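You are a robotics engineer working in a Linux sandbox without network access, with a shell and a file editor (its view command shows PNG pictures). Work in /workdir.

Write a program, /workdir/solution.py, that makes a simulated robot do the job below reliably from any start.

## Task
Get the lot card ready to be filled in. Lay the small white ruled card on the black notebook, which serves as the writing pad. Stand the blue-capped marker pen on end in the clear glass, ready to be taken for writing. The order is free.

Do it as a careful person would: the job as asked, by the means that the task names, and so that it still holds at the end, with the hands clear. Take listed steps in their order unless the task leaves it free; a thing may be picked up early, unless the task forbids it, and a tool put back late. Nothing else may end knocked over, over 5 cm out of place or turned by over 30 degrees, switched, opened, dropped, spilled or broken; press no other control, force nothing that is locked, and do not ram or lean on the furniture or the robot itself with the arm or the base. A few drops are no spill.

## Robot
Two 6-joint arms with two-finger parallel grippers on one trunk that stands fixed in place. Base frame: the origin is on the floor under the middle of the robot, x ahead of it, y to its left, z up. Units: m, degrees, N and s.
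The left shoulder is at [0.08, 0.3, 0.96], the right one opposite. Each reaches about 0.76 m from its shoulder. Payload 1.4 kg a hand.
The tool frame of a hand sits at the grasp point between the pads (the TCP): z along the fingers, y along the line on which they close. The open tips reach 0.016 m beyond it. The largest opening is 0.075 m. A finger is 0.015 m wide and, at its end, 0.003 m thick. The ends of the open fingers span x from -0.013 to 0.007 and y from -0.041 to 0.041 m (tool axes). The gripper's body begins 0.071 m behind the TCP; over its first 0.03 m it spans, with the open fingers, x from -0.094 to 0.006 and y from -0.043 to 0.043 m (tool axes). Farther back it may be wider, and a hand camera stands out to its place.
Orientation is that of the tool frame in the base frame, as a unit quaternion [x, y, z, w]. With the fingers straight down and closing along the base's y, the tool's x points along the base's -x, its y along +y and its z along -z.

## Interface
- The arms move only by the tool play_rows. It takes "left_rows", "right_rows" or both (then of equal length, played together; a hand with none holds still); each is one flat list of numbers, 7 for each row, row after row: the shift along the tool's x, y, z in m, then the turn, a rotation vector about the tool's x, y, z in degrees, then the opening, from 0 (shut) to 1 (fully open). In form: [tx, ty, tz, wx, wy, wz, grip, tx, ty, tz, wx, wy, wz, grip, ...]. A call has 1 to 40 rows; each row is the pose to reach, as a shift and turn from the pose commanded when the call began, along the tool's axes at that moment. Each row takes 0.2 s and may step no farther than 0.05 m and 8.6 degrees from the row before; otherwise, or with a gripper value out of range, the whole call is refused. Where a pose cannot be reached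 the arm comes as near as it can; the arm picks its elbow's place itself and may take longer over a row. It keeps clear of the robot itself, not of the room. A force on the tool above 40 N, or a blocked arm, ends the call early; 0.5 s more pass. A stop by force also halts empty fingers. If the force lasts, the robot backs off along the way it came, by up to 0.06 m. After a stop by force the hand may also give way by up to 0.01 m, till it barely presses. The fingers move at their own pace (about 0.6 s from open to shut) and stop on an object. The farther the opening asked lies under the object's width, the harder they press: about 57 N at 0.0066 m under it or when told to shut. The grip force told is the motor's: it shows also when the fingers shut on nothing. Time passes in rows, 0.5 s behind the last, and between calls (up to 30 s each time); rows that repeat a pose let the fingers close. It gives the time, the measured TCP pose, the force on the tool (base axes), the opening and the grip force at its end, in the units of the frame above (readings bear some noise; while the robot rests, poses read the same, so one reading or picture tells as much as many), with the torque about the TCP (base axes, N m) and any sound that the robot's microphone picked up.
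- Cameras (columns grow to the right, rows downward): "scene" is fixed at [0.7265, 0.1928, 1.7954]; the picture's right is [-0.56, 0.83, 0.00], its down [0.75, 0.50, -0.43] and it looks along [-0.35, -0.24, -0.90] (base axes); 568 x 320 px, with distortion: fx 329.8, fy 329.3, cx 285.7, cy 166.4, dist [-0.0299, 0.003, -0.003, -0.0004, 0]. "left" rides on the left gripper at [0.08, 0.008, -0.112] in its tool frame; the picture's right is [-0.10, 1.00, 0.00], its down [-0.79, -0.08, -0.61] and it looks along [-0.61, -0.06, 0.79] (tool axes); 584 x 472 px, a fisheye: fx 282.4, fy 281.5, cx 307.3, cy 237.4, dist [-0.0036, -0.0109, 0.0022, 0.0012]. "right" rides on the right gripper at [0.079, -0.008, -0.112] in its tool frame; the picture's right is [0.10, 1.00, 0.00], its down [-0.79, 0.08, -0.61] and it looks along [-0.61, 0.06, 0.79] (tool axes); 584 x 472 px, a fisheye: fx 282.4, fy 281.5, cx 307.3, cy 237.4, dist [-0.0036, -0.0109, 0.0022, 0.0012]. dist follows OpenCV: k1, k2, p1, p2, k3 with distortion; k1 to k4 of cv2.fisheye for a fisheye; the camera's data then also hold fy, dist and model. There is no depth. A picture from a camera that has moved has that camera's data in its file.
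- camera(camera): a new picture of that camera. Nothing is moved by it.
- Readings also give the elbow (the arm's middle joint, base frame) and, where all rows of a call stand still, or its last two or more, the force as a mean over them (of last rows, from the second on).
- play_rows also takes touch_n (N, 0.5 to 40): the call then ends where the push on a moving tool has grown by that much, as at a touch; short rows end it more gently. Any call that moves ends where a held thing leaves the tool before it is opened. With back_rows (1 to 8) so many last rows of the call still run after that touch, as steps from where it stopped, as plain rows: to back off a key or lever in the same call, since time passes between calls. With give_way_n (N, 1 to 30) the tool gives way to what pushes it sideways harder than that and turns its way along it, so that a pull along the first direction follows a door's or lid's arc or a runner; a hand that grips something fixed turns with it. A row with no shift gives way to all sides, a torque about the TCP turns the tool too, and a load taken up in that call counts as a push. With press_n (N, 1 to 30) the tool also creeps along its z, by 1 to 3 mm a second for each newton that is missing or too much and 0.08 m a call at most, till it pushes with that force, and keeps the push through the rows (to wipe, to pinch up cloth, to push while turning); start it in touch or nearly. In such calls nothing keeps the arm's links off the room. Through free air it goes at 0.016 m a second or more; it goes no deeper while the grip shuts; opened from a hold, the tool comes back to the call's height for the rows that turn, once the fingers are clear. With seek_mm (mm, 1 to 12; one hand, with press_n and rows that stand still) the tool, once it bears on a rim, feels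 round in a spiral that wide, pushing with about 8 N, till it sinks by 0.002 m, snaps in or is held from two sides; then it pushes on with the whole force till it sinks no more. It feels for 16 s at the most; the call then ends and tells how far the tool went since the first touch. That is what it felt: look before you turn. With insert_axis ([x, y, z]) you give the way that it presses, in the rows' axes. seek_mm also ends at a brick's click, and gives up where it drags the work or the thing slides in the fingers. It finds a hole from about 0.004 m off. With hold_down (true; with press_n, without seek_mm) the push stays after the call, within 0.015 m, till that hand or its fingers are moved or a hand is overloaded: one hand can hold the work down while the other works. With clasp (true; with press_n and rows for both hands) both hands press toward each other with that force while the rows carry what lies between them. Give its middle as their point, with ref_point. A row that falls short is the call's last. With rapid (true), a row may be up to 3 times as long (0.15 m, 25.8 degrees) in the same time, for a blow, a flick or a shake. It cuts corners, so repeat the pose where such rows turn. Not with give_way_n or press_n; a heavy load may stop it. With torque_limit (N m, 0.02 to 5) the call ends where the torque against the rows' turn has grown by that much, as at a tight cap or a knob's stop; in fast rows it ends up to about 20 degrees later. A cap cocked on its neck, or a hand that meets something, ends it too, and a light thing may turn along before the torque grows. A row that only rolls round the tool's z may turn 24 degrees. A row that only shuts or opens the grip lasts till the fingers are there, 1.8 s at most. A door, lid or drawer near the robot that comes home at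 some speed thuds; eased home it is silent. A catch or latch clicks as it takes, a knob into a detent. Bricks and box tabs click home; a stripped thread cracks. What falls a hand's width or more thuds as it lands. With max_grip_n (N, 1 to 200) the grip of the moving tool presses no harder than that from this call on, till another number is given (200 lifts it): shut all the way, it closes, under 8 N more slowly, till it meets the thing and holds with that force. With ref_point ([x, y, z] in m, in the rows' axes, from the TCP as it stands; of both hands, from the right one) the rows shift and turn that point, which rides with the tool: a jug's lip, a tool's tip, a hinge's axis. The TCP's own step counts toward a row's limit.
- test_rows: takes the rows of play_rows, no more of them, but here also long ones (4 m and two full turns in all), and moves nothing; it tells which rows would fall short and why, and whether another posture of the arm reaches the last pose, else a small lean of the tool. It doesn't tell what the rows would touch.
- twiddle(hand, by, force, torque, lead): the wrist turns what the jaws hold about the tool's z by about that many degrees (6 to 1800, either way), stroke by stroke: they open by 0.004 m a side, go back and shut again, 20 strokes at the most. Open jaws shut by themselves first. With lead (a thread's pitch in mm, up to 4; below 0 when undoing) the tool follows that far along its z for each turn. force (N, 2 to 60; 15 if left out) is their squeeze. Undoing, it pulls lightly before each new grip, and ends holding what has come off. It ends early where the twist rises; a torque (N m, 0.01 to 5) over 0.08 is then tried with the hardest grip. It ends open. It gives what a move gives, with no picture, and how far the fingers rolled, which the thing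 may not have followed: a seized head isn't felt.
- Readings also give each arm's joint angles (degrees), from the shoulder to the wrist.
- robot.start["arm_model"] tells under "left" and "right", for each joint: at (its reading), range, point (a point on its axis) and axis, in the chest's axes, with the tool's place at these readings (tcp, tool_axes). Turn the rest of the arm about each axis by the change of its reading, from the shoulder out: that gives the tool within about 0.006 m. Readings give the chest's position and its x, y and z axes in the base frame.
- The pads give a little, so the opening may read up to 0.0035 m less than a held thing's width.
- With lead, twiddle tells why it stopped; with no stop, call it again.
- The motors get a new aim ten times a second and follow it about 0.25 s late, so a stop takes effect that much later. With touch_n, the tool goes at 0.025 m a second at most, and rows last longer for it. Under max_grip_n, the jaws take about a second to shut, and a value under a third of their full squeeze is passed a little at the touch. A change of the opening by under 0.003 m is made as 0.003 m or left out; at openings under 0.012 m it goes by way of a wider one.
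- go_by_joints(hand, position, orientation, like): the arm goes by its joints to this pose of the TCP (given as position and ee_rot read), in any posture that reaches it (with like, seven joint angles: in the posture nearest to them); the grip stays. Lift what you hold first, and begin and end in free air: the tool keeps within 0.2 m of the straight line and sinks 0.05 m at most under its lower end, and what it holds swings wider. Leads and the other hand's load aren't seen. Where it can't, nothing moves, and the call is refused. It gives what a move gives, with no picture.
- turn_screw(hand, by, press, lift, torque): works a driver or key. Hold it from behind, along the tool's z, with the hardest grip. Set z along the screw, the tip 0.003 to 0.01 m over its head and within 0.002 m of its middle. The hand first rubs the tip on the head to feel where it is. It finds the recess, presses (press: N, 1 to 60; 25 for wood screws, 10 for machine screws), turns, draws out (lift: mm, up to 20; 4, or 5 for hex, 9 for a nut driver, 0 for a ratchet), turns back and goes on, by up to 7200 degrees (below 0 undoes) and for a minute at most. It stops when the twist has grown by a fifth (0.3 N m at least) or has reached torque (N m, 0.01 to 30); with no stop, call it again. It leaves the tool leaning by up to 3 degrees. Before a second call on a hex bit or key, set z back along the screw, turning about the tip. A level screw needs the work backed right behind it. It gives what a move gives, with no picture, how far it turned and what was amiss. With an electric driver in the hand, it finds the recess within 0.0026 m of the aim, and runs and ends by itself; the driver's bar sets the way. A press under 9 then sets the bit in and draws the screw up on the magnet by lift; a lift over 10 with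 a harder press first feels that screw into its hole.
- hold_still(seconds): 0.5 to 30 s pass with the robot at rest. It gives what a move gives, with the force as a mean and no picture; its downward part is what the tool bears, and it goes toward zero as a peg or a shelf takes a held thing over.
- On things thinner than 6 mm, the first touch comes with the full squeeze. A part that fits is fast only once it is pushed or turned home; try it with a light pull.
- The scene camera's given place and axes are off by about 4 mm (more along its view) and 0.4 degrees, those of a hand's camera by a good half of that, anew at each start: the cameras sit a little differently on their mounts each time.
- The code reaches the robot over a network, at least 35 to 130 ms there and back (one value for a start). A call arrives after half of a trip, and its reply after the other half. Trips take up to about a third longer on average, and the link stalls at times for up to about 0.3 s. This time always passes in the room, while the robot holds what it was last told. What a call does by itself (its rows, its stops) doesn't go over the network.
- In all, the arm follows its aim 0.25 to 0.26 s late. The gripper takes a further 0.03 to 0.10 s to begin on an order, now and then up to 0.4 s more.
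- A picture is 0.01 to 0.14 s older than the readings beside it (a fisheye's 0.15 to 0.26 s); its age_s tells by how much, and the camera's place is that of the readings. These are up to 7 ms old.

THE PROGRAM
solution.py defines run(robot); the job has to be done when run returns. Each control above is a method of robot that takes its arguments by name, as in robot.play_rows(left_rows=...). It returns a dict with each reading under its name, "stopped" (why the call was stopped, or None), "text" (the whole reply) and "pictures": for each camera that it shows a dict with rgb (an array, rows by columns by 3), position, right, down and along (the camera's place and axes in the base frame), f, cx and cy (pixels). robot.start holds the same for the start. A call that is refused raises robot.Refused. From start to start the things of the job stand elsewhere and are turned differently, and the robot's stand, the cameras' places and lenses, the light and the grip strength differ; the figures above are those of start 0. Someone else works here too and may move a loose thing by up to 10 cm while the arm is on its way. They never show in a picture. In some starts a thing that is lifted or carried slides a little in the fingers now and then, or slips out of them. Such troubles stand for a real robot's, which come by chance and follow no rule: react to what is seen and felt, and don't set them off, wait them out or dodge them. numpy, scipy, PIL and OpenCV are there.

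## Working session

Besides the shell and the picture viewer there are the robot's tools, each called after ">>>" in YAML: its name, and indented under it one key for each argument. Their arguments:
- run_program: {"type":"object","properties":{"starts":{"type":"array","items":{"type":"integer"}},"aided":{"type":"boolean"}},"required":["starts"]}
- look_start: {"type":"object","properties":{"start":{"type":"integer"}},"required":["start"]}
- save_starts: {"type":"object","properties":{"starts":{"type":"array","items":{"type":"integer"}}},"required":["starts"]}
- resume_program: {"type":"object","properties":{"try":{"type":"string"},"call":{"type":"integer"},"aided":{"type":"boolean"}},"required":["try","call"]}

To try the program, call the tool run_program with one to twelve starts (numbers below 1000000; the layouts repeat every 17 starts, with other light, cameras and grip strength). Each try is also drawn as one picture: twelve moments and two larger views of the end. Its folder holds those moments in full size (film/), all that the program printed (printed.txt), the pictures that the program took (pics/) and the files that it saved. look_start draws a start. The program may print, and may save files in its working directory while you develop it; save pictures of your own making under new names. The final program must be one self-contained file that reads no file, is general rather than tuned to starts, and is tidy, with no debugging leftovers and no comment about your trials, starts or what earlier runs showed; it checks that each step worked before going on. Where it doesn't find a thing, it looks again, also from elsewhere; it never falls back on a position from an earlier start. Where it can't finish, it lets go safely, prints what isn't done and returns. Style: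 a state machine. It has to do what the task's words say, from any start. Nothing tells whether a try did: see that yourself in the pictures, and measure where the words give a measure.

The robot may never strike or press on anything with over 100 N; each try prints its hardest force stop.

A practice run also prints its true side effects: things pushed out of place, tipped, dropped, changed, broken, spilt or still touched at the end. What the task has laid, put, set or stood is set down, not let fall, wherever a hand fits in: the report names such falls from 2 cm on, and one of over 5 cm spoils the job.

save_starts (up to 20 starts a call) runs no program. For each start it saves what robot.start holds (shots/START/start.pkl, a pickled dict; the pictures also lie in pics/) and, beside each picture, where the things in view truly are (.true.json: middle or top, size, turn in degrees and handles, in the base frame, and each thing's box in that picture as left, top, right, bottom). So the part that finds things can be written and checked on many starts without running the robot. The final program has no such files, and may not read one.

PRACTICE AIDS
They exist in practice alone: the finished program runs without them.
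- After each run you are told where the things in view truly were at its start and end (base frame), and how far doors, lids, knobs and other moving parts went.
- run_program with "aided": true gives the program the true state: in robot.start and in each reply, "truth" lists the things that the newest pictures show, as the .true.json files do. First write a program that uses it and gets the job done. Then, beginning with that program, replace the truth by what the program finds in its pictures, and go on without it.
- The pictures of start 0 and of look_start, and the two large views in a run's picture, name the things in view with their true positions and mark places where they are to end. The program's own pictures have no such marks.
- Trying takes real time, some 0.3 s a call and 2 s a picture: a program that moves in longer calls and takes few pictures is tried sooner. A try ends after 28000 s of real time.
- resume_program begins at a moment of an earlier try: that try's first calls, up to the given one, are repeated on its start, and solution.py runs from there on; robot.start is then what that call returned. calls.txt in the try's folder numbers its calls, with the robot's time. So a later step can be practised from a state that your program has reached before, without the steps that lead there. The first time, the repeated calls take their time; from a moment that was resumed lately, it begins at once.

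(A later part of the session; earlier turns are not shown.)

```bash
cd /workdir && cat src/35_plan.py; cat dev/x_rare.py; cat dev/hooks.py
```

```text
# ---------------------------------------------------------------- planning

# The frame of a card that is held by its faces (ahead, left, face), in the tool frame.
PLATE = np.array([[0.0, 1.0, 0.0], [0.0, 0.0, 1.0], [1.0, 0.0, 0.0]])


@dataclass
class Plan:
    """A pose of the tool, what it costs, and how a thing taken there lies in the hand."""
    cost: float = np.inf
    p: np.ndarray = None
    frame: np.ndarray = None
    hold: object = None
    opening: float = 0.0

    @property
    def possible(self):
        return np.isfinite(self.cost)


def load_of(hold):
    """Spheres in the tool frame that stand for a held marker, a held card, or nothing."""
    if isinstance(hold, MarkerHold):
        marks = np.linspace(0.006, MARKER_LENGTH - 0.006, 7)
        return np.c_[hold.foot - np.outer(marks, hold.way), np.full(7, MARKER_RADIUS)]
    if hold:
        return np.c_[np.vstack([hold.corners(CARD), hold.middle + CARD_OUTLINE.points @ rot(2, hold.heading).T]) @ PLATE.T,
                     np.full(4 + len(CARD_OUTLINE.points), 0.002)]
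    return np.zeros((0, 4))


def pinch(heading, dip):
    """Tool frame with one finger over the other, pointing ahead and dipping below the level."""
    return rot(2, heading) @ rot(1, dip) @ PLATE.T


def tip_drop(frame, width):
    """How far the lowest point of the fingertips lies under the TCP, given the width over both tips."""
    slope = frame[..., 2, :]
    return -TIP * slope[..., 2] + 0.004 * np.abs(slope[..., 0]) + width / 2 * np.abs(slope[..., 1])


def pose_cost(hand, bench, p, frame, gap, opening=None):
    """Strain of the arm at these poses; infinite out of reach or too near to something."""
    q = hand.kin.joints(p, frame)
    cost = hand.strain(q)
    fine = np.isfinite(cost)
    cost[fine] += np.where(hand.clearance(q[fine], bench, opening) > gap, 0, np.inf)
    return cost


def plan_standing(hand, bench, hold):
    """How to stand a held marker on the floor of the glass, as upright as the arm allows."""
    heading, side_lean, fore_lean = grid(degrees(-180, 175, 5), degrees(-6, 6, 6), np.radians([0, -5, 5, -10, 10, -16, 16]))
    frame = rot(2, heading) @ rot(0, side_lean) @ rot(1, fore_lean + np.pi - np.arctan2(hold.way[0], hold.way[2]))
    shaft = -frame @ hold.way
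    floor = bench.glass.middle - (GLASS_HEIGHT - GLASS_FLOOR) * (UP + shaft * [0.5, 0.5, 0])
    p = floor - frame @ hold.foot
    q = hand.kin.joints(p, frame)
    cost = hand.strain(q) + 60 * (side_lean ** 2 + fore_lean ** 2)
    fine = np.isfinite(cost)
    p, frame, shaft, cost = p[fine], frame[fine], shaft[fine], cost[fine]
    if not fine.any():
        return Plan()
    fingers = p[:, None] + hand.FINGER[:, :3] @ np.swapaxes(frame, 1, 2) - bench.glass.middle
    from_rim = np.hypot(np.hypot(fingers[..., 0], fingers[..., 1]) - GLASS_RADIUS, np.maximum(fingers[..., 2], 0))
    cost += 400 * np.maximum(0.01 - (from_rim - hand.FINGER[:, 3]).min(1), 0)
    cost += pose_cost(hand, bench, p, frame, 0.012) + pose_cost(hand, bench, p + OVER_GLASS * shaft, frame, 0.03)
    best = cost.argmin()
    return Plan(cost[best], p[best], frame[best], hold)


def plan_marker_grasp(hand, bench):
    """How to take the lying marker near one end, the cap if it may be, so that it can be stood in the glass.

    Where the hand cannot line up with it, the fingers come down askew and swing it round as they close."""
    marker, rest = bench.marker, replace(bench, marker=None)
    best, length = Plan(), MARKER_LENGTH - MARKER_HOLD
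    by_cap, bank = grid([True, False], degrees(-25, 25, 5))
    heading = marker.heading + np.pi * by_cap
    for skew in np.radians([0, -20, 20, -40, 40]):
        opening = MAX_OPENING if skew else MARKER_OPENING
        spot = marker.middle - along(heading) * (MARKER_LENGTH / 2 - MARKER_HOLD - MARKER_CREEP * abs(skew))
        swept = spot + np.multiply.outer(np.linspace(0, length, 6), along(heading + skew * np.c_[[0.5, 1]]))
        room = np.minimum(rest.distance_from_things(swept) - MARKER_RADIUS, rest.depth(swept) + 0.02).min((0, 1))
        for roll, slope in zip(*grid([0, np.pi], degrees(-20, 55, 5))):
            frame = rot(2, heading + skew) @ rot(0, bank) @ aim(0, slope, roll)
            sink = (tip_drop(frame, 2 * MARKER_RADIUS + 0.006) - MARKER_RADIUS) / -frame[:, 2, 2]
            p = spot - sink[:, None] * frame[..., 2]
            cost = (pose_cost(hand, rest, p, frame, 0.008) + pose_cost(hand, rest, p + 0.025 * UP, frame, 0.008, opening)
                    + pose_cost(hand, rest, p + OVER_MARKER * UP, frame, 0.015, opening)
                    + 30 * bank ** 2 + 2 * (slope - 0.45) ** 2 + 2 * ~by_cap + 20 * abs(skew))
            cost[(room < 0.005) & (skew != 0)] = np.inf
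            k = cost.argmin()
            if cost[k] < best.cost:
                hold = MarkerHold(sink[k] * UP, along(heading[k] + skew) @ frame[k], length, by_cap[k])
                plan = Plan(cost[k] + plan_standing(hand, rest, hold).cost, p[k], frame[k], hold, opening)
                best = min(best, plan, key=lambda plan: plan.cost)
    return best


def spare_places(bench, points):
    """Level shifts for a thing that is put down again, and their costs: it is to lie near, on the bench and clear of the rest."""
    x, y = grid(*[np.linspace(-0.1, 0.1, 11)] * 2)
    shifts = np.c_[x, y, 0 * x]
    moved = points + shifts[:, None]
    room = np.minimum(bench.distance_from_things(moved), bench.depth(moved)).min(1)
    return shifts, 20 * np.hypot(x, y) + 200 * np.maximum(0.04 - room, 0)


def plan_marker_return(hand, bench, grasp, hold):
    """The way down to near where the marker lay: an arc that levels it, should it have swung down in the fingers."""
    way = grasp.frame @ grasp.hold.way
    droop = np.linspace(min(np.arccos(min(hold.way @ grasp.hold.way, 1)) + 0.4, np.pi / 2), 0, 12)[:, None]
    arc = grasp.p + hold.length * (way * (1 - np.cos(droop)) + UP * np.sin(droop))
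    arc = np.vstack([arc[0] + 0.02 * UP, arc])
    line = grasp.p + np.outer(np.linspace(0, MARKER_LENGTH, 8) - MARKER_HOLD, way)
    shifts, cost = spare_places(bench, line)
    cost += pose_cost(hand, bench, arc + shifts[:, None], grasp.frame, 0.005).mean(1)
    if bench.card:
        cost += 3 * (bench.card.outside(line + shifts[:, None], CARD).min(1) < 0.02)
    if not np.isfinite(cost.min()):
        raise StepFailed("there is no room to put the marker back")
    return arc + shifts[cost.argmin()]


def card_reach(card, points, way):
    """How far the card goes on, in a level direction, from points on it."""
    local, heading = ((x @ rot(2, card.heading))[..., :2] for x in (points - card.middle, way))
    return np.min((CARD / 2 - local * np.sign(heading)) / np.maximum(np.abs(heading), 1e-6), -1)


def stroke_room(bench, card, tips, way, follow):
    """How far fingertips can go one way before they skid off a card that follows them only in part, or off the bench."""
    on_card = (card_reach(card, tips, way) - TIP_MARGIN) / (1 - follow)
    return np.minimum(on_card, (bench.depth(tips) - TIP_MARGIN) / max(-way[0], 1e-6))


def plan_stroke(hand, bench, shift):
    """Where and how to press the shut fingers on the card to draw it along.

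    It follows best under the broad side of a steep fingertip. The hold is the share of the way that it follows."""
    card, way, length = bench.card, unit(shift), np.linalg.norm(shift)
    styles = np.array([(tilt, roll, follow) for tilt in (14, 21, 28, 34) for roll, follow in ((-90, 0.7), (0, 0.55), (90, 0.7))]
                      + [(58, -90, 0.3), (58, 90, 0.3)])
    a, b, swing, style = grid(np.linspace(-1, 1, 5), np.linspace(-1, 1, 3), degrees(-30, 30, 15), np.arange(len(styles)))
    tilt, roll, follow = styles[style].T
    tips = card.middle + (np.c_[a, b, 0 * a] * np.r_[CARD / 2 - TIP_MARGIN - 0.005, 0]) @ rot(2, card.heading).T
    stroke = np.minimum(stroke_room(bench, card, tips, way, follow), length / follow)
    frame = aim(hand.radial(tips) + swing, np.radians(tilt), np.radians(roll))
    p = tips - frame[..., 2] * TIP * [1, 1, 0] + tip_drop(frame, 0.004)[:, None] * UP
    hidden = np.maximum(((tips - card.middle) * frame[..., 0]).sum(1), 0)
    cost = (2 * swing ** 2 + 10 * (0.7 - follow) + 0.4 * (a ** 2 + b ** 2) + 6 * (1 - stroke * follow / length) + 20 * hidden
            + np.where((stroke > 0.004) & (bench.depth(tips) > TIP_MARGIN), 0, np.inf))
    for part in np.linspace(0, 1, 4):
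        k = np.flatnonzero(np.isfinite(cost))
        place = p[k] + part * stroke[k, None] * way
        cost[k] += (pose_cost(hand, bench, place, frame[k], 0.012) + pose_cost(hand, bench, place + OVER_CARD * UP, frame[k], 0.008, 0.0)) / 4
    best = cost.argmin()
    return Plan(cost[best], p[best], frame[best], follow[best])


def overhanging_place(bench, card, y):
    """Where the card's middle must lie to overhang the edge far enough, yet safely."""
    rest = np.clip(card_reach(card, card.middle, along(np.pi)) - 0.034, CARD_REST, 0.03)
    return np.array([bench.edge[0] + bench.edge[1] * y + rest, y, bench.top + CARD_THICKNESS])


def plan_card_grasp(hand, bench, card):
    """How to get the open fingers round the part of the card that overhangs the edge."""
    heading, dip, aside = grid(degrees(-20, 45, 5), degrees(8, 24, 4), np.arange(-0.02, 0.021, 0.01))
    way, across = along(heading), along(heading + np.pi / 2)
    line = card.middle + aside[:, None] * across
    near = np.min([card_reach(card, line + side * across, -way) for side in (-0.005, 0.005)], 0)
    free = (bench.depth(line) + EDGE_GAP + 0.007 * np.abs(way[:, 1])) / way[:, 0]
    bite = np.minimum(near - free, 0.024)
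    frame = pinch(heading, dip)
    under_edge = line - near[:, None] * way - UNDER_CARD * UP
    p = under_edge + frame[..., 2] * (bite - TIP)[:, None] + frame[..., 1] * CARD_OPENING / 2
    cost = (pose_cost(hand, bench, p, frame, 0.01) + pose_cost(hand, bench, p - BEFORE_CARD * way, frame, 0.01)
            + 15 * dip ** 2 + 30 * np.abs(aside) + np.where(bite > 0.012, 150 * (0.024 - bite), np.inf))
    k = cost.argmin()
    return Plan(cost[k], p[k], frame[k], Thing(np.array([near[k] - bite[k] + TIP, -aside[k], 0.0]), card.heading - heading[k]))


def plan_card_entry(hand, bench, grasp):
    """Where the lower finger can pass down beside the overhang with room to spare, before the hand moves in."""
    back, aside = grid(np.linspace(BEFORE_CARD, 0.07, 5), np.linspace(-0.04, 0.04, 9))
    p = grasp.p + np.c_[-back, aside, 0 * back] @ rot(2, heading_of(grasp.frame[:, 2])).T
    finger = p[:, None] + (hand.FINGER[:, :3] - [0, CARD_OPENING / 2, 0]) @ grasp.frame.T
    gap = (bench.card.outside(finger, CARD) - hand.FINGER[:, 3]).min(1)
    cost = (pose_cost(hand, bench, p, grasp.frame, 0.01) + pose_cost(hand, bench, p + OVER_ENTRY * UP, grasp.frame, 0.01)
            + 300 * np.maximum(0.028 - gap, 0) + 20 * back + 30 * np.abs(aside))
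    if not np.isfinite(cost.min()):
        raise StepFailed("there is no room in front of the card")
    return p[cost.argmin()]


def heel_of(hold):
    """How far a held card reaches ahead of the TCP."""
    return hold.corners(CARD)[:, 0].max()


def closing_path(plan, card):
    """Places and openings by which the lower finger raises the card's near edge till both fingers lie flat on it."""
    far, way = heel_of(plan.hold), unit(plan.frame[:, 2] * [1, 1, 0])
    heel = card.middle + rot(2, heading_of(way)) @ [far - plan.hold.middle[0], -plan.hold.middle[1], 0]
    return np.linspace(plan.p, heel - far * plan.frame[:, 2], 9)[1:], np.linspace(CARD_OPENING, 0, 9)[1:]


def plan_card_lift(hand, bench, p, heading):
    """The pose to which the pinched card is lifted: in over the bench, as far as there is room."""
    frame = pinch(heading, 0.35)
    places = p + 0.05 * UP + np.outer(np.linspace(0, 0.05, 6), along(heading))
    corners = places[:, None] + hand.load[:, :3] @ frame.T
    room = np.minimum.accumulate(bench.distance_from_things(corners).min(1))
    return places[max((room > 0.015).sum() - 1, 0)], frame


def plan_route(hand, bench):
    """The next stop of the card on a free way to a place where the hand can take it, and whether it is the last."""
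    card = bench.card
    outline = np.vstack([CARD_OUTLINE.points @ rot(2, card.heading).T, card.corners(CARD) - card.middle])
    needed = min(0.015, bench.distance_from_things(card.middle + outline).min() - 0.001)
    best = np.inf, None, False
    for y in np.arange(-0.2, 0.4, 0.02):
        goal = overhanging_place(bench, card, y)
        grasp = plan_card_grasp(hand, bench, Thing(goal, card.heading))
        for via in (goal, np.r_[max(card.middle[0], goal[0] + 0.03), goal[1:]], np.r_[goal[0] + 0.03, card.middle[1:]]):
            way = np.vstack([np.linspace(card.middle, via, 12)[1:], np.linspace(via, goal, 12)])
            squeeze = max(needed - bench.distance_from_things(way[:, None] + outline).min(), 0)
            cost = (grasp.cost + 8 * (level_distance(card.middle, via) + level_distance(via, goal))
                    + 2 * (via is not goal) + 600 * squeeze)
            if cost < best[0] and (via is goal or level_distance(card.middle, via) > 0.015):
                best = cost, via, via is goal
    if best[1] is None:
        raise StepFailed("there is no place at the edge where the card can be taken")
    return best[1:]


def laying_path(hold, middle, heading):
    """Poses and openings that lay a held card with its middle on a point.

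    The far edge touches down first; then the opening jaws lower the near edge on the lower finger."""
    way = along(heading)
    far = heel_of(hold)
    near = hold.middle[0] - card_reach(hold, hold.middle * [1, 0, 0], along(np.pi))
    heel = middle + rot(2, heading) @ [far - hold.middle[0] - LAY_CREEP, -hold.middle[1], 0]
    part = np.linspace(0, 1, 9)
    dip, opening = LAY_DIP + (LEAVE_DIP - LAY_DIP) * part, 0.03 * part
    last_slope = np.arcsin(np.clip(((TIP - near) * np.sin(LEAVE_DIP) + 0.002) / (far - near), 0, np.sin(LAY_DIP)))
    edge = heel - (far - near) * (rot(2, heading) @ rot(1, LAY_DIP + (last_slope - LAY_DIP) * part))[..., 0]
    frame = pinch(heading, dip)
    p = edge - frame[..., 2] * near + frame[..., 1] * opening[:, None] / 2
    out = p[-1] - np.outer(np.linspace(0, 1, 6)[1:], way * (TIP - near + 0.012))
    return np.vstack([p, out]), np.vstack([frame, [frame[-1]] * 5]), np.r_[opening, [opening[-1]] * 5]


def plan_laying(hand, bench, hold, place):
    """The laying path that suits the arm and takes up least of the place's width, or None."""
    best, chosen = np.inf, None
    for heading in degrees(-30, 60, 5):
        p, frame, opening = laying_path(hold, place.middle, heading)
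        width = np.abs(along(heading + hold.heading - place.heading)[1::-1]) @ CARD
        cost = pose_cost(hand, bench, p, frame, 0.003).mean() + 0.5 * (heading - 0.2) ** 2 + 50 * width
        if cost < best:
            best, chosen = cost, (p, frame, opening)
    return chosen

# ---- exercises for seldom used paths, chosen by layout
_run=run
def run(robot):
    x=round([o for o in robot.start['truth'] if o['name']=='lot card'][0]['centre'][0],3)
    def once(cls,name,f):
        g=getattr(cls,name)
        def h(self,*a,**k):
            setattr(cls,name,g); return f(self,g,*a,**k)
        setattr(cls,name,h)
    def blind(names,n):
        f=Job.find
        def g(j,name,view,*a): return None if name in names and view.hand is None and j.visits[State.SURVEY]<=n else f(j,name,view,*a)
        Job.find=g
    def fail(j,g,*a): raise StepFailed('test')
    if x==.613: blind(('glass',),99)
    if x==.483: blind(('card','book'),1)
    if x==.56: blind(('marker',),99)
    if x==.588: once(Job,'lay_card',fail)
    if x==.573: once(Job,'bring_card',lambda j,g,place,h: g(j,Thing(place.middle+along(place.heading+np.pi/2)*-.03+along(place.heading)*.02,place.heading),h))
    if x==.611:
        def drop(j,g,*a):
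            h=j.hand; p,F=h.pose; h.go(p+[.04,.08,0],F); h.grip(.03); h.go(p+[0,.08,.03],F); h.grip(0.); return g(j,*a)
        once(Job,'lay_card',drop)
    if x==.535:
        def drop(j,g,plan,shaft):
            j.hand.go(plan.p+.04*shaft,plan.frame); j.hand.grip(.04); j.hand.go(plan.p+.12*shaft,plan.frame); j.hand.grip(0.); j.way_out=.02*UP; raise StepFailed('test')
        once(Job,'lower_marker',drop)
    if x==.53: once(Job,'bring_card',lambda j,g,place,h: g(j,Thing(place.middle+[0,-.075,0],place.heading),h))
    _run(robot)


# ---- development hooks
import pickle,re
np.set_printoptions(precision=1,suppress=True,linewidth=220)
import builtins
LOGF=open('log.txt','w')
def print(*a): builtins.print(*a,file=LOGF,flush=True)
class Proxy:
    def __init__(s,robot): s.r=robot; s.start=robot.start; s.Refused=robot.Refused; s.T={}; s.log=[]; s.job=None; s.t=0; s.n=0; s.note(robot.start); s.rel=None; s.shift=np.zeros(3)
    def note(s,r):
        new={o['name']:o for o in r.get('truth',[])}
        for n in ('lot card','notebook','marker pen','tumbler'):
            if n in new and n in s.T and s.job and not getattr(s,"quiet",0):
                d=np.array(new[n]['centre'])-s.T[n]['centre']; g=s.job.grasp
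                held=g is not None and (n=='marker pen' if isinstance(g.hold,MarkerHold) else n=='lot card')
                p,R=s.job.hand.pose
                if held:
                    rel=(np.array(new[n]['centre'])+s.shift-p)@R
                    if s.rel is None or np.linalg.norm(rel-s.rel)>.004: print('    [held %s t=%.1f]'%(n,s.t),rel*1000,'tilt',new[n]['tilt']); s.rel=rel
                elif np.linalg.norm(d)>.0045 and not (n=='lot card' and s.state=='SLIDE_CARD' and np.linalg.norm(d)<.06 and abs(d[2])<.002): print('    [moved %s t=%.1f]'%(n,s.t),d*1000,'to',np.array(new[n]['centre'])*1000,new[n]['yaw'],new[n]['tilt'],'tcp dist %.0f'%(1000*np.linalg.norm(p-s.T[n]['centre'])))
        s.T.update(new)
    def play_rows(s,**k):
        r=s.r.play_rows(**k); s.n+=1; s.t=r['time']
        for h in (s.job.left,s.job.right):
            if h.side+'_rows' in k: h.take_readings(r)
        s.note(r)
        for l in r['text'].split('\n'):
            if not l.startswith(('time:','left_','right_','chest ','left joints allow','right joints allow')): print('   >>',r['time'],l)
        return r
    def camera(s,camera):
        r=s.r.camera(camera=camera); s.n+=1; s.note(r); j=s.job; h=j.hand
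        s.log.append(dict(n=s.n,cam=camera,pic={k:v for k,v in r['pictures'][camera].items() if k!='rgb'},T=dict(s.T),side=h.side,reading=h.reading.copy(),width=h.width,offset=h.offset,mount=h.mount_error,base=h.kin.base,bench=pickle.dumps({k:(vars(v) if isinstance(v,Thing) else v) for k,v in vars(j.bench).items()}),state=s.state,hold=None if j.grasp is None else dict(vars(j.hold)),grasp=None if j.grasp is None else dict(p=j.grasp.p,frame=j.grasp.frame,hold=dict(vars(j.grasp.hold)))))
        return r
def hook(cls,name,after):
    f=getattr(cls,name)
    def g(self,*a,**k):
        r=f(self,*a,**k); after(self,r,*a); return r
    setattr(cls,name,g)
NAMES={'card':'lot card','book':'notebook','marker':'marker pen','glass':'tumbler'}
def errs(j):
    T=j.robot.T; return ' '.join('%s%s'%(k[0],((getattr(j.bench,k).middle-T[n]['centre'])[:2]*1000).round().astype(int)) if getattr(j.bench,k) and n in T else (k[0]+('+' if getattr(j.bench,k) else '-')) for k,n in NAMES.items())
def wrapstate(st):
    f=getattr(Job,st.name.lower())
    def g(self):
        self.robot.state=st.name; print('%s t=%.0f call %d'%(st.name,self.robot.t,self.robot.n),errs(self)); return f(self)
    setattr(Job,st.name.lower(),g)
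for st in State:
    if st is not State.FINISH: wrapstate(st)
hook(Job,'see_marker',lambda j,r,v: print('    hold mid',(j.hold.foot-j.hold.way*MARKER_LENGTH/2)*1000,'ang %.0f'%np.degrees(np.arctan2(j.hold.way[0],j.hold.way[2])),'cap' if j.hold.by_cap else 'butt','moved %.1f'%(r*1000)))
hook(Job,'see_held_card',lambda j,r,v: print('    hold mid',PLATE@j.hold.middle*1000,'moved %.1f'%(r*1000)))
hook(Job,'glass_stays',lambda j,r,vs: print('    glass stays',r,[('%.2f/%.2f'%(RIM.search(v,j.bench.glass.middle,.009)[1],RIM.search(v,j.bench.glass.middle,.13)[1])) for v in vs]))
hook(Job,'see_pressed_card',lambda j,r: print('    pressed: y %.0f depth %.0f tip %.0f'%(r[0].middle[1]*1000,1000*j.bench.depth(r[0].middle),1000*j.bench.depth(r[1])),'inside %.0f'%(-1000*r[0].outside(r[1],CARD)),errs(j).split('b')[0],j.hand.side,'tilt %.0f'%np.degrees(np.arccos(-j.hand.pose[1][2,2])),'roll %.0f'%np.degrees(j.hand.q[5])))
def _cal(j,r):
    P=j.robot
    if 'lot card' in P.T: P.shift=j.bench.card.middle-P.T['lot card']['centre']; print('    shift',P.shift*1000)
hook(Job,'calibrate',_cal)
_sl=standing_likeness
def standing_likeness(views,glass):
    r=_sl(views,glass); print('    standing %d %.2f'%(len(views),r)); return r
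def run(robot):
    P=Proxy(robot); j=Job(P); P.job=j
    try: j.run()
    finally:
        pickle.dump(({k:v for k,v in robot.start.items() if k!='pictures'},P.log),open('log.pkl','wb'))
    print('END',{n:(P.T[n]['centre'],P.T[n]['yaw'],P.T[n]['tilt']) for n in NAMES.values() if n in P.T})
    from collections import Counter as C
    L=open('log.txt').read().split('\n'); bad=C(l[:70] for l in L if re.match(r'[A-Z_]+: |Not done|   >>',l))
    builtins.print('; '.join('%dx %s'%(n,l) for l,n in bad.most_common(7)))

_lm=Job.lower_marker
def _lower(j,plan,shaft):
    r=_lm(j,plan,shaft); T=j.robot.T
    if 'tumbler' in T: print('    lowered',r,'reached %.0f'%(1000*(j.hand.pose[0]-plan.p)@shaft),'marker-glass',(np.array(T['marker pen']['centre'])-T['tumbler']['centre'])*1000,'tilt',T['marker pen']['tilt'],'lean %.0f'%np.degrees(np.arccos(min(shaft[2],1))))
    return r
Job.lower_marker=_lower
```

```bash
cd /workdir && cat runs/033_start1/log.txt | head -90; cat runs/033_start1/calls.txt | head -80
```

```text
SURVEY t=0 call 0 c- b- m- g-
SEARCH t=6 call 3 c- b- m[ 4 -2] g[4 0]
CALIBRATE t=10 call 5 c[10 -8] b[10 -6] m[ 4 -2] g[4 0]
    shift [10.4 -7.7 -0.1]
SURVEY t=30 call 15 c[10 -8] b[10 -6] m[ 4 -2] g[4 0]
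CALIBRATE t=30 call 16 c[3 3] b[6 6] m[ 4 -2] g[4 0]
    shift [ 3.1  2.8 -0.1]
SURVEY t=51 call 26 c[3 3] b[6 6] m[ 4 -2] g[4 0]
INSPECT_GLASS t=51 call 27 c[3 3] b[6 6] m[ 4 -2] g[4 0]
    standing 1 0.00
TAKE_MARKER t=57 call 29 c[3 3] b[6 6] m[ 4 -2] g[3 1]
   >> 68.8 stops so far: 1, the hardest at 40 N
   >> 68.8 stopped in row 7 (right hand): the force on the tool passed its limit at 40 N (the readings are from after the stop); the commanded pose is now the measured one
TAKE_MARKER: right hand: stopped in row 7 (right hand): the force on the tool passed its limit at 40 N (the readings are from after the stop); the commanded pose is now the measured one
RECOVER t=69 call 36 c[3 3] b[6 6] m[ 4 -3] g[3 1]
   >> 70.0 stops so far: 1, the hardest at 40 N
   >> 71.8 stops so far: 1, the hardest at 40 N
   >> 73.7 stops so far: 1, the hardest at 40 N
SURVEY t=74 call 39 c[3 3] b[6 6] m[ 4 -3] g[3 1]
   >> 80.5 stops so far: 1, the hardest at 40 N
INSPECT_GLASS t=80 call 41 c[3 3] b[6 6] m[ 4 -1] g[5 1]
   >> 85.1 stops so far: 1, the hardest at 40 N
    standing 1 0.00
TAKE_MARKER t=85 call 43 c[3 3] b[6 6] m[ 4 -1] g[3 2]
   >> 87.5 stops so far: 1, the hardest at 40 N
   >> 93.2 stops so far: 1, the hardest at 40 N
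   >> 94.3 stops so far: 1, the hardest at 40 N
   >> 96.5 stops so far: 1, the hardest at 40 N
   >> 98.7 stops so far: 1, the hardest at 40 N
    [held marker pen t=101.5] [29.5 -0.6 39.3] tilt 2
   >> 101.5 stops so far: 1, the hardest at 40 N
    hold mid [31.8  0.  38.8] ang 47 cap moved 6.2
STAND_MARKER t=102 call 53 c[3 3] b[6 6] m- g[3 2]
   >> 107.6 stops so far: 1, the hardest at 40 N
    hold mid [31.8  0.  38.8] ang 47 cap moved 0.0
    glass stays True ['0.50/0.50', '0.28/0.28']
   >> 109.6 stops so far: 1, the hardest at 40 N
    [held marker pen t=111.4] [33.2 -0.2 37.6] tilt 87
   >> 111.4 stops so far: 1, the hardest at 40 N
   >> 112.8 stops so far: 1, the hardest at 40 N
   >> 114.1 stops so far: 1, the hardest at 40 N
   >> 115.5 stops so far: 1, the hardest at 40 N
    glass stays True ['0.58/0.58', '0.31/0.31']
    lowered True reached -2 marker-glass [ 6.  0. 34.] tilt 89 lean 0
   >> 116.8 stops so far: 1, the hardest at 40 N
   >> 119.6 stops so far: 1, the hardest at 40 N
   >> 121.6 stops so far: 1, the hardest at 40 N
INSPECT_GLASS t=122 call 66 c[3 3] b[6 6] m- g[3 2]
   >> 123.4 stops so far: 1, the hardest at 40 N
   >> 126.5 stops so far: 1, the hardest at 40 N
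    standing 2 1.00
SURVEY t=126 call 70 c[3 3] b[6 6] m- g[2 1]
   >> 131.0 stops so far: 1, the hardest at 40 N
SLIDE_CARD t=131 call 72 c[3 3] b[6 6] m- g[4 0]
   >> 136.4 stops so far: 1, the hardest at 40 N
   >> 138.4 stops so far: 1, the hardest at 40 N
    pressed: y 31 depth 42 tip 54 inside 27 c[10 -7]  left tilt 15 roll 85
   >> 140.2 stops so far: 1, the hardest at 40 N
    pressed: y 32 depth 32 tip 42 inside 28 c[ 7 -8]  left tilt 19 roll 86
   >> 141.9 stops so far: 1, the hardest at 40 N
    pressed: y 38 depth 15 tip 21 inside 32 c[ 8 -8]  left tilt 19 roll 86
   >> 143.1 stops so far: 1, the hardest at 40 N
   >> 144.9 stops so far: 1, the hardest at 40 N
TAKE_CARD t=145 call 81 c[ 7 -7] b[6 6] m- g[4 0]
   >> 148.9 stops so far: 1, the hardest at 40 N
SLIDE_CARD t=149 call 83 c[ 9 -9] b[6 6] m- g[4 0]
   >> 153.3 stops so far: 1, the hardest at 40 N
   >> 155.3 stops so far: 1, the hardest at 40 N
    pressed: y 34 depth 22 tip 39 inside 21 c[ 8 -8]  left tilt 15 roll 85
   >> 156.9 stops so far: 1, the hardest at 40 N
    pressed: y 35 depth 23 tip 40 inside 21 c[ 9 -7]  left tilt 18 roll 85
   >> 158.6 stops so far: 1, the hardest at 40 N
    pressed: y 36 depth 18 tip 34 inside 21 c[ 9 -8]  left tilt 19 roll 85
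   >> 159.8 stops so far: 1, the hardest at 40 N
   >> 161.6 stops so far: 1, the hardest at 40 N
TAKE_CARD t=162 call 92 c[ 8 -7] b[6 6] m- g[4 0]
   >> 165.6 stops so far: 1, the hardest at 40 N
SLIDE_CARD t=166 call 94 c[10 -9] b[6 6] m- g[4 0]
   >> 169.9 stops so far: 1, the hardest at 40 N
   >> 171.9 stops so far: 1, the hardest at 40 N
    pressed: y 33 depth 24 tip 42 inside 20 c[ 9 -8]  left tilt 15 roll 85
   >> 173.5 stops so far: 1, the hardest at 40 N
    pressed: y 33 depth 24 tip 42 inside 21 c[ 9 -8]  left tilt 19 roll 85
   >> 175.2 stops so far: 1, the hardest at 40 N
    pressed: y 36 depth 16 tip 32 inside 23 c[ 8 -8]  left tilt 19 roll 85
   >> 176.4 stops so far: 1, the hardest at 40 N
   >> 178.2 stops so far: 1, the hardest at 40 N
TAKE_CARD t=178 call 103 c[ 8 -8] b[6 6] m- g[4 0]
   >> 182.2 stops so far: 1, the hardest at 40 N
   >> 186.0 stops so far: 1, the hardest at 40 N
1 3.0 s play_rows
2 5.9 s play_rows
3 6.0 s camera
4 10.3 s play_rows
5 10.4 s camera
6 14.1 s play_rows
7 14.1 s camera
8 18.1 s play_rows
9 18.1 s camera
10 21.7 s play_rows
11 21.7 s camera
12 24.9 s play_rows
13 24.9 s camera
14 29.6 s play_rows
15 29.7 s camera
16 30.2 s camera
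17 35.4 s play_rows
18 35.4 s camera
19 39.2 s play_rows
20 39.3 s camera
21 42.8 s play_rows
22 42.9 s camera
23 46.1 s play_rows
24 46.1 s camera
25 51.2 s play_rows
26 51.3 s camera
27 52.0 s camera
28 56.6 s play_rows
29 56.6 s camera
30 59.0 s play_rows
31 59.0 s camera
32 64.6 s play_rows
33 65.8 s play_rows
34 66.9 s play_rows
35 67.0 s camera
36 68.8 s play_rows
37 70.0 s play_rows
38 71.8 s play_rows
39 73.7 s play_rows
40 80.5 s play_rows
41 80.5 s camera
42 85.1 s play_rows
43 85.2 s camera
44 87.5 s play_rows
45 87.6 s camera
46 93.2 s play_rows
47 94.3 s play_rows
48 94.4 s camera
49 96.5 s play_rows
50 98.7 s play_rows
51 98.7 s camera
52 101.5 s play_rows
53 101.5 s camera
54 107.6 s play_rows
55 107.6 s camera
56 107.8 s camera
57 109.6 s play_rows
58 111.4 s play_rows
59 112.8 s play_rows
60 114.1 s play_rows
61 115.5 s play_rows
62 115.5 s camera
63 115.6 s camera
64 116.8 s play_rows
65 119.6 s play_rows
66 121.6 s play_rows
67 123.4 s play_rows
68 123.4 s camera
69 126.5 s play_rows
70 126.5 s camera
71 131.0 s play_rows
72 131.0 s camera
73 136.4 s play_rows
74 138.4 s play_rows
75 138.4 s camera
76 140.2 s play_rows
77 140.3 s camera
78 141.9 s play_rows
79 141.9 s camera
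80 143.1 s play_rows
```

```bash
cd /workdir && cat runs/033_start7/log.txt | cut -c1-190 | head -170
```

```text
SURVEY t=0 call 0 c- b- m- g-
CALIBRATE t=6 call 3 c[ -1 -10] b[  0 -11] m[ 1 -9] g[ -1 -12]
    shift [-0.5 -9.6  5.7]
SURVEY t=26 call 13 c[ -1 -10] b[  0 -11] m[ 1 -9] g[ -1 -12]
CALIBRATE t=26 call 14 c[ -1 -10] b[ -1 -13] m[ 0 -8] g[ -3 -10]
    shift [-1.4 -9.9  5.7]
SURVEY t=49 call 24 c[ -1 -10] b[ -1 -13] m[ 0 -8] g[ -3 -10]
INSPECT_GLASS t=49 call 25 c[ -1 -10] b[ -1 -13] m[ 0 -8] g[ -3 -10]
    standing 1 0.00
TAKE_MARKER t=54 call 27 c[ -1 -10] b[ -1 -13] m[ 0 -8] g[-3 -7]
    [held marker pen t=67.7] [-15.9  -4.8  75.5] tilt 0
   >> 67.7 stopped in row 9 (right hand): the held thing left the tool; the commanded pose is now the measured one
TAKE_MARKER: right hand: stopped in row 9 (right hand): the held thing left the tool; the commanded pose is now the measured one
RECOVER t=68 call 35 c[ -1 -10] b[ -1 -13] m- g[-3 -7]
    [held marker pen t=70.9] [  9.1  -3.6 130.4] tilt 0
SURVEY t=71 call 37 c[ -1 -10] b[ -1 -13] m- g[-3 -7]
INSPECT_GLASS t=76 call 39 c[ -1 -10] b[ -1 -13] m[-1 -8] g[ -3 -10]
    standing 1 0.00
TAKE_MARKER t=79 call 41 c[ -1 -10] b[ -1 -13] m[-1 -8] g[-3 -8]
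    [held marker pen t=94.5] [-38.4  -2.7  32.8] tilt 19
    hold mid [-40.5   0.   36.1] ang -60 butt moved 3.0
STAND_MARKER t=94 call 51 c[ -1 -10] b[ -1 -13] m- g[-3 -8]
    [held marker pen t=100.8] [-37.1   1.1  34.5] tilt 89
    hold mid [-35.5   0.   32.8] ang -58 butt moved 6.2
    glass stays False ['0.00/0.07', '0.27/0.27']
    [held marker pen t=106.2] [-38.2  -6.1  29.7] tilt 15
    [held marker pen t=111.4] [-36.1   1.4  36.3] tilt 88
    hold mid [-37.    0.   34.1] ang -60 butt moved 2.5
    glass stays False ['0.00/0.08', '0.26/0.26']
    [held marker pen t=116.8] [-39.   -6.1  29.6] tilt 15
    [held marker pen t=122.2] [-36.6   1.9  36.6] tilt 89
    hold mid [-37.    0.   34.1] ang -60 butt moved 0.0
    glass stays False ['0.00/0.08', '0.27/0.27']
    [held marker pen t=127.6] [-38.9  -5.7  29.8] tilt 15
    [held marker pen t=133.0] [-36.7   1.8  36.5] tilt 89
    hold mid [-37.    0.   34.1] ang -60 butt moved 0.0
    glass stays False ['0.00/0.08', '0.27/0.27']
    [held marker pen t=138.4] [-38.4  -6.2  30.9] tilt 15
    [held marker pen t=143.7] [-36.6   1.3  36.3] tilt 89
    hold mid [-37.    0.   34.1] ang -60 butt moved 0.0
    glass stays False ['0.00/0.09', '0.26/0.26']
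    [held marker pen t=149.1] [-39.1  -6.1  29.3] tilt 15
    [held marker pen t=154.5] [-36.6   2.   37. ] tilt 89
    hold mid [-38.8   0.   35.1] ang -60 butt moved 2.0
    glass stays False ['0.00/0.09', '0.26/0.26']
    [held marker pen t=159.9] [-39.1  -6.1  29.7] tilt 15
STAND_MARKER: the marker could not be brought into the glass
RECOVER t=160 call 81 c[ -1 -10] b[ -1 -13] m- g[-3 -7]
    [held marker pen t=163.5] [-40.1  -4.2  33.5] tilt 20
SURVEY t=172 call 86 c[ -1 -10] b[ -1 -13] m- g[-3 -7]
INSPECT_GLASS t=176 call 88 c[ -1 -10] b[ -1 -13] m[-1 -8] g[ -3 -10]
    standing 1 0.00
TAKE_MARKER t=180 call 90 c[ -1 -10] b[ -1 -13] m[-1 -8] g[-2 -8]
    [held marker pen t=195.2] [-20.1  -5.4  61.1] tilt 18
   >> 195.2 stopped in row 6 (right hand): the held thing left the tool; the commanded pose is now the measured one
TAKE_MARKER: right hand: stopped in row 6 (right hand): the held thing left the tool; the commanded pose is now the measured one
RECOVER t=195 call 99 c[ -1 -10] b[ -1 -13] m- g[-2 -8]
    [held marker pen t=198.4] [  9.2 -10.5 112.1] tilt 18
SURVEY t=198 call 101 c[ -1 -10] b[ -1 -13] m- g[-2 -8]
INSPECT_GLASS t=203 call 103 c[ -1 -10] b[ -1 -13] m[ 0 -8] g[ -3 -10]
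    standing 1 0.00
TAKE_MARKER t=207 call 105 c[ -1 -10] b[ -1 -13] m[ 0 -8] g[-3 -9]
    [held marker pen t=221.3] [-39.3  -4.1  32.9] tilt 17
    hold mid [-39.6   0.   34.5] ang -60 butt moved 3.0
STAND_MARKER t=221 call 114 c[ -1 -10] b[ -1 -13] m- g[-3 -9]
    [held marker pen t=227.5] [-36.6   1.5  33.5] tilt 89
    hold mid [-37.9   0.   33.5] ang -60 butt moved 2.0
    glass stays False ['0.00/0.08', '0.28/0.28']
    [held marker pen t=235.4] [-36.8  -6.2  30.5] tilt 21
    [held marker pen t=240.7] [-36.3   2.2  35.8] tilt 89
    hold mid [-37.9   0.   33.5] ang -60 butt moved 0.0
    glass stays False ['0.00/0.09', '0.27/0.27']
    [held marker pen t=247.3] [-38.3  -5.6  28.4] tilt 18
    [held marker pen t=252.7] [-35.3   2.1  34.5] tilt 89
    hold mid [-37.9   0.   33.5] ang -60 butt moved 0.0
    glass stays False ['0.00/0.09', '0.31/0.31']
    [held marker pen t=258.1] [-37.3  -6.   29.5] tilt 20
    [held marker pen t=263.5] [-35.9   2.3  35.3] tilt 89
    hold mid [-36.2   0.   32.5] ang -60 butt moved 2.0
    glass stays False ['0.00/0.08', '0.28/0.28']
    [held marker pen t=270.3] [-38.5  -5.7  28.8] tilt 18
    [held marker pen t=275.7] [-35.9   1.7  35.1] tilt 89
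    hold mid [-36.2   0.   32.5] ang -60 butt moved 0.0
    glass stays False ['0.00/0.10', '0.31/0.31']
    [held marker pen t=281.1] [-36.3  -6.2  31. ] tilt 21
    [held marker pen t=286.4] [-35.7   1.2  34.5] tilt 89
    hold mid [-36.2   0.   32.5] ang -60 butt moved 0.0
    glass stays False ['0.00/0.08', '0.27/0.27']
    [held marker pen t=293.1] [-38.1  -6.6  28. ] tilt 18
STAND_MARKER: the marker could not be brought into the glass
RECOVER t=293 call 149 c[ -1 -10] b[ -1 -13] m- g[-3 -7]
    [held marker pen t=296.8] [-39.7  -4.4  32. ] tilt 18
SURVEY t=306 call 154 c[ -1 -10] b[ -1 -13] m- g[-3 -7]
INSPECT_GLASS t=310 call 156 c[ -1 -10] b[ -1 -13] m[ 0 -8] g[ -3 -10]
    standing 1 0.00
TAKE_MARKER t=314 call 158 c[ -1 -10] b[ -1 -13] m[ 0 -8] g[-2 -8]
    [held marker pen t=328.3] [-41.7  -3.2  28.4] tilt 17
    hold mid [-44.5  -0.   32.2] ang -65 butt moved 3.6
STAND_MARKER t=328 call 167 c[ -1 -10] b[ -1 -13] m- g[-2 -8]
    [held marker pen t=334.6] [-41.    1.2  30.2] tilt 89
    hold mid [-40.9  -0.   30.5] ang -65 butt moved 4.0
    glass stays False ['0.00/0.09', '0.21/0.23']
    [held marker pen t=342.5] [-40.5  -5.4  27.2] tilt 19
    [held marker pen t=347.9] [-39.5   1.9  32.8] tilt 89
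    hold mid [-40.9  -0.   30.5] ang -65 butt moved 0.0
    glass stays False ['0.00/0.08', '0.22/0.22']
    [held marker pen t=353.3] [-40.6  -6.3  27.9] tilt 18
    [held marker pen t=358.6] [-39.1   1.4  32.2] tilt 89
    hold mid [-40.9  -0.   30.5] ang -65 butt moved 0.0
    glass stays None ['0.01/0.10', '-0.03/0.22']
    glass stays True ['0.03/0.16', '0.36/0.36']
    lowered True reached 1 marker-glass [ 1.  0. 34.] tilt 90 lean 0
INSPECT_GLASS t=372 call 191 c[ -1 -10] b[ -1 -13] m- g[ 0 -7]
    standing 2 1.00
SURVEY t=380 call 195 c[ -1 -10] b[ -1 -13] m- g[-2 -7]
SLIDE_CARD t=384 call 197 c[ -1 -10] b[ -1 -13] m- g[-3 -9]
    pressed: y 58 depth 93 tip 116 inside 18 c[ -3 -12]  left tilt 15 roll -85
    pressed: y 46 depth 58 tip 75 inside 23 c[ -4 -14]  left tilt 19 roll -81
    pressed: y 39 depth 20 tip 30 inside 30 c[ -4 -15]  left tilt 19 roll -77
SLIDE_CARD t=401 call 206 c[ -5 -14] b[ -1 -13] m- g[-3 -9]
    pressed: y 38 depth 30 tip 42 inside 25 c[  0 -12]  left tilt 15 roll 84
    pressed: y 23 depth 28 tip 40 inside 26 c[ -1 -14]  left tilt 17 roll 88
    pressed: y 15 depth 19 tip 29 inside 28 c[ -1 -14]  left tilt 19 roll 89
TAKE_CARD t=416 call 215 c[ -2 -13] b[ -1 -13] m- g[-3 -9]
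    [moved lot card t=435.5] [ 2.  1. 10.] to [461.  29. 793.] 94.0 16 tcp dist 47
    [held lot card t=439.5] [-13.6   4.4  37.7] tilt 20
    hold mid [-14.1   0.   40.6] moved 4.1
LAY_CARD t=440 call 228 c- b[ -1 -13] m- g[-3 -9]
    [held lot card t=442.5] [-18.5   7.1  31.4] tilt 24
    hold mid [-16.5   0.   34.7] moved 6.5
    [moved lot card t=453.9] [  7.  -4. -20.] to [528. 181. 796.] 54.0 0 tcp dist 51
SURVEY t=456 call 236 c- b[ -1 -13] m- g[-3 -9]
    standing 1 1.00
CENTRE_CARD t=462 call 238 c[ -2 -10] b[ -1 -13] m- g[-3 -9]
    pressed: y 170 depth 87 tip 83 inside 33 c[  1 -10]  left tilt 14 roll 84
    [moved lot card t=470.9] [ 6. 33.  0.] to [537. 213. 796.] 53.0 0 tcp dist 42
    pressed: y 209 depth 94 tip 91 inside 29 c[ 2 -4]  left tilt 18 roll 77
    [moved lot card t=473.1] [-3. 35.  0.] to [534. 248. 796.] 53.0 0 tcp dist 51
    pressed: y 244 depth 91 tip 87 inside 26 c[ 1 -4]  left tilt 19 roll 71
    [moved lot card t=474.6] [-3.  7.  0.] to [531. 255. 796.] 54.0 0 tcp dist 27
    pressed: y 251 depth 88 tip 83 inside 25 c[ 1 -4]  left tilt 19 roll 71
SURVEY t=478 call 249 c[ 0 -4] b[ -1 -13] m- g[-3 -9]
    standing 1 1.00
END {'lot card': ([0.532, 0.255, 0.796], 54.0, 0), 'notebook': ([0.531, 0.262, 0.788], -60.0, 0), 'marker pen': ([0.569, -0.326, 0.861], -92.0, 90), 'tumbler': ([0.567, -0.326, 0.828], -134.
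```

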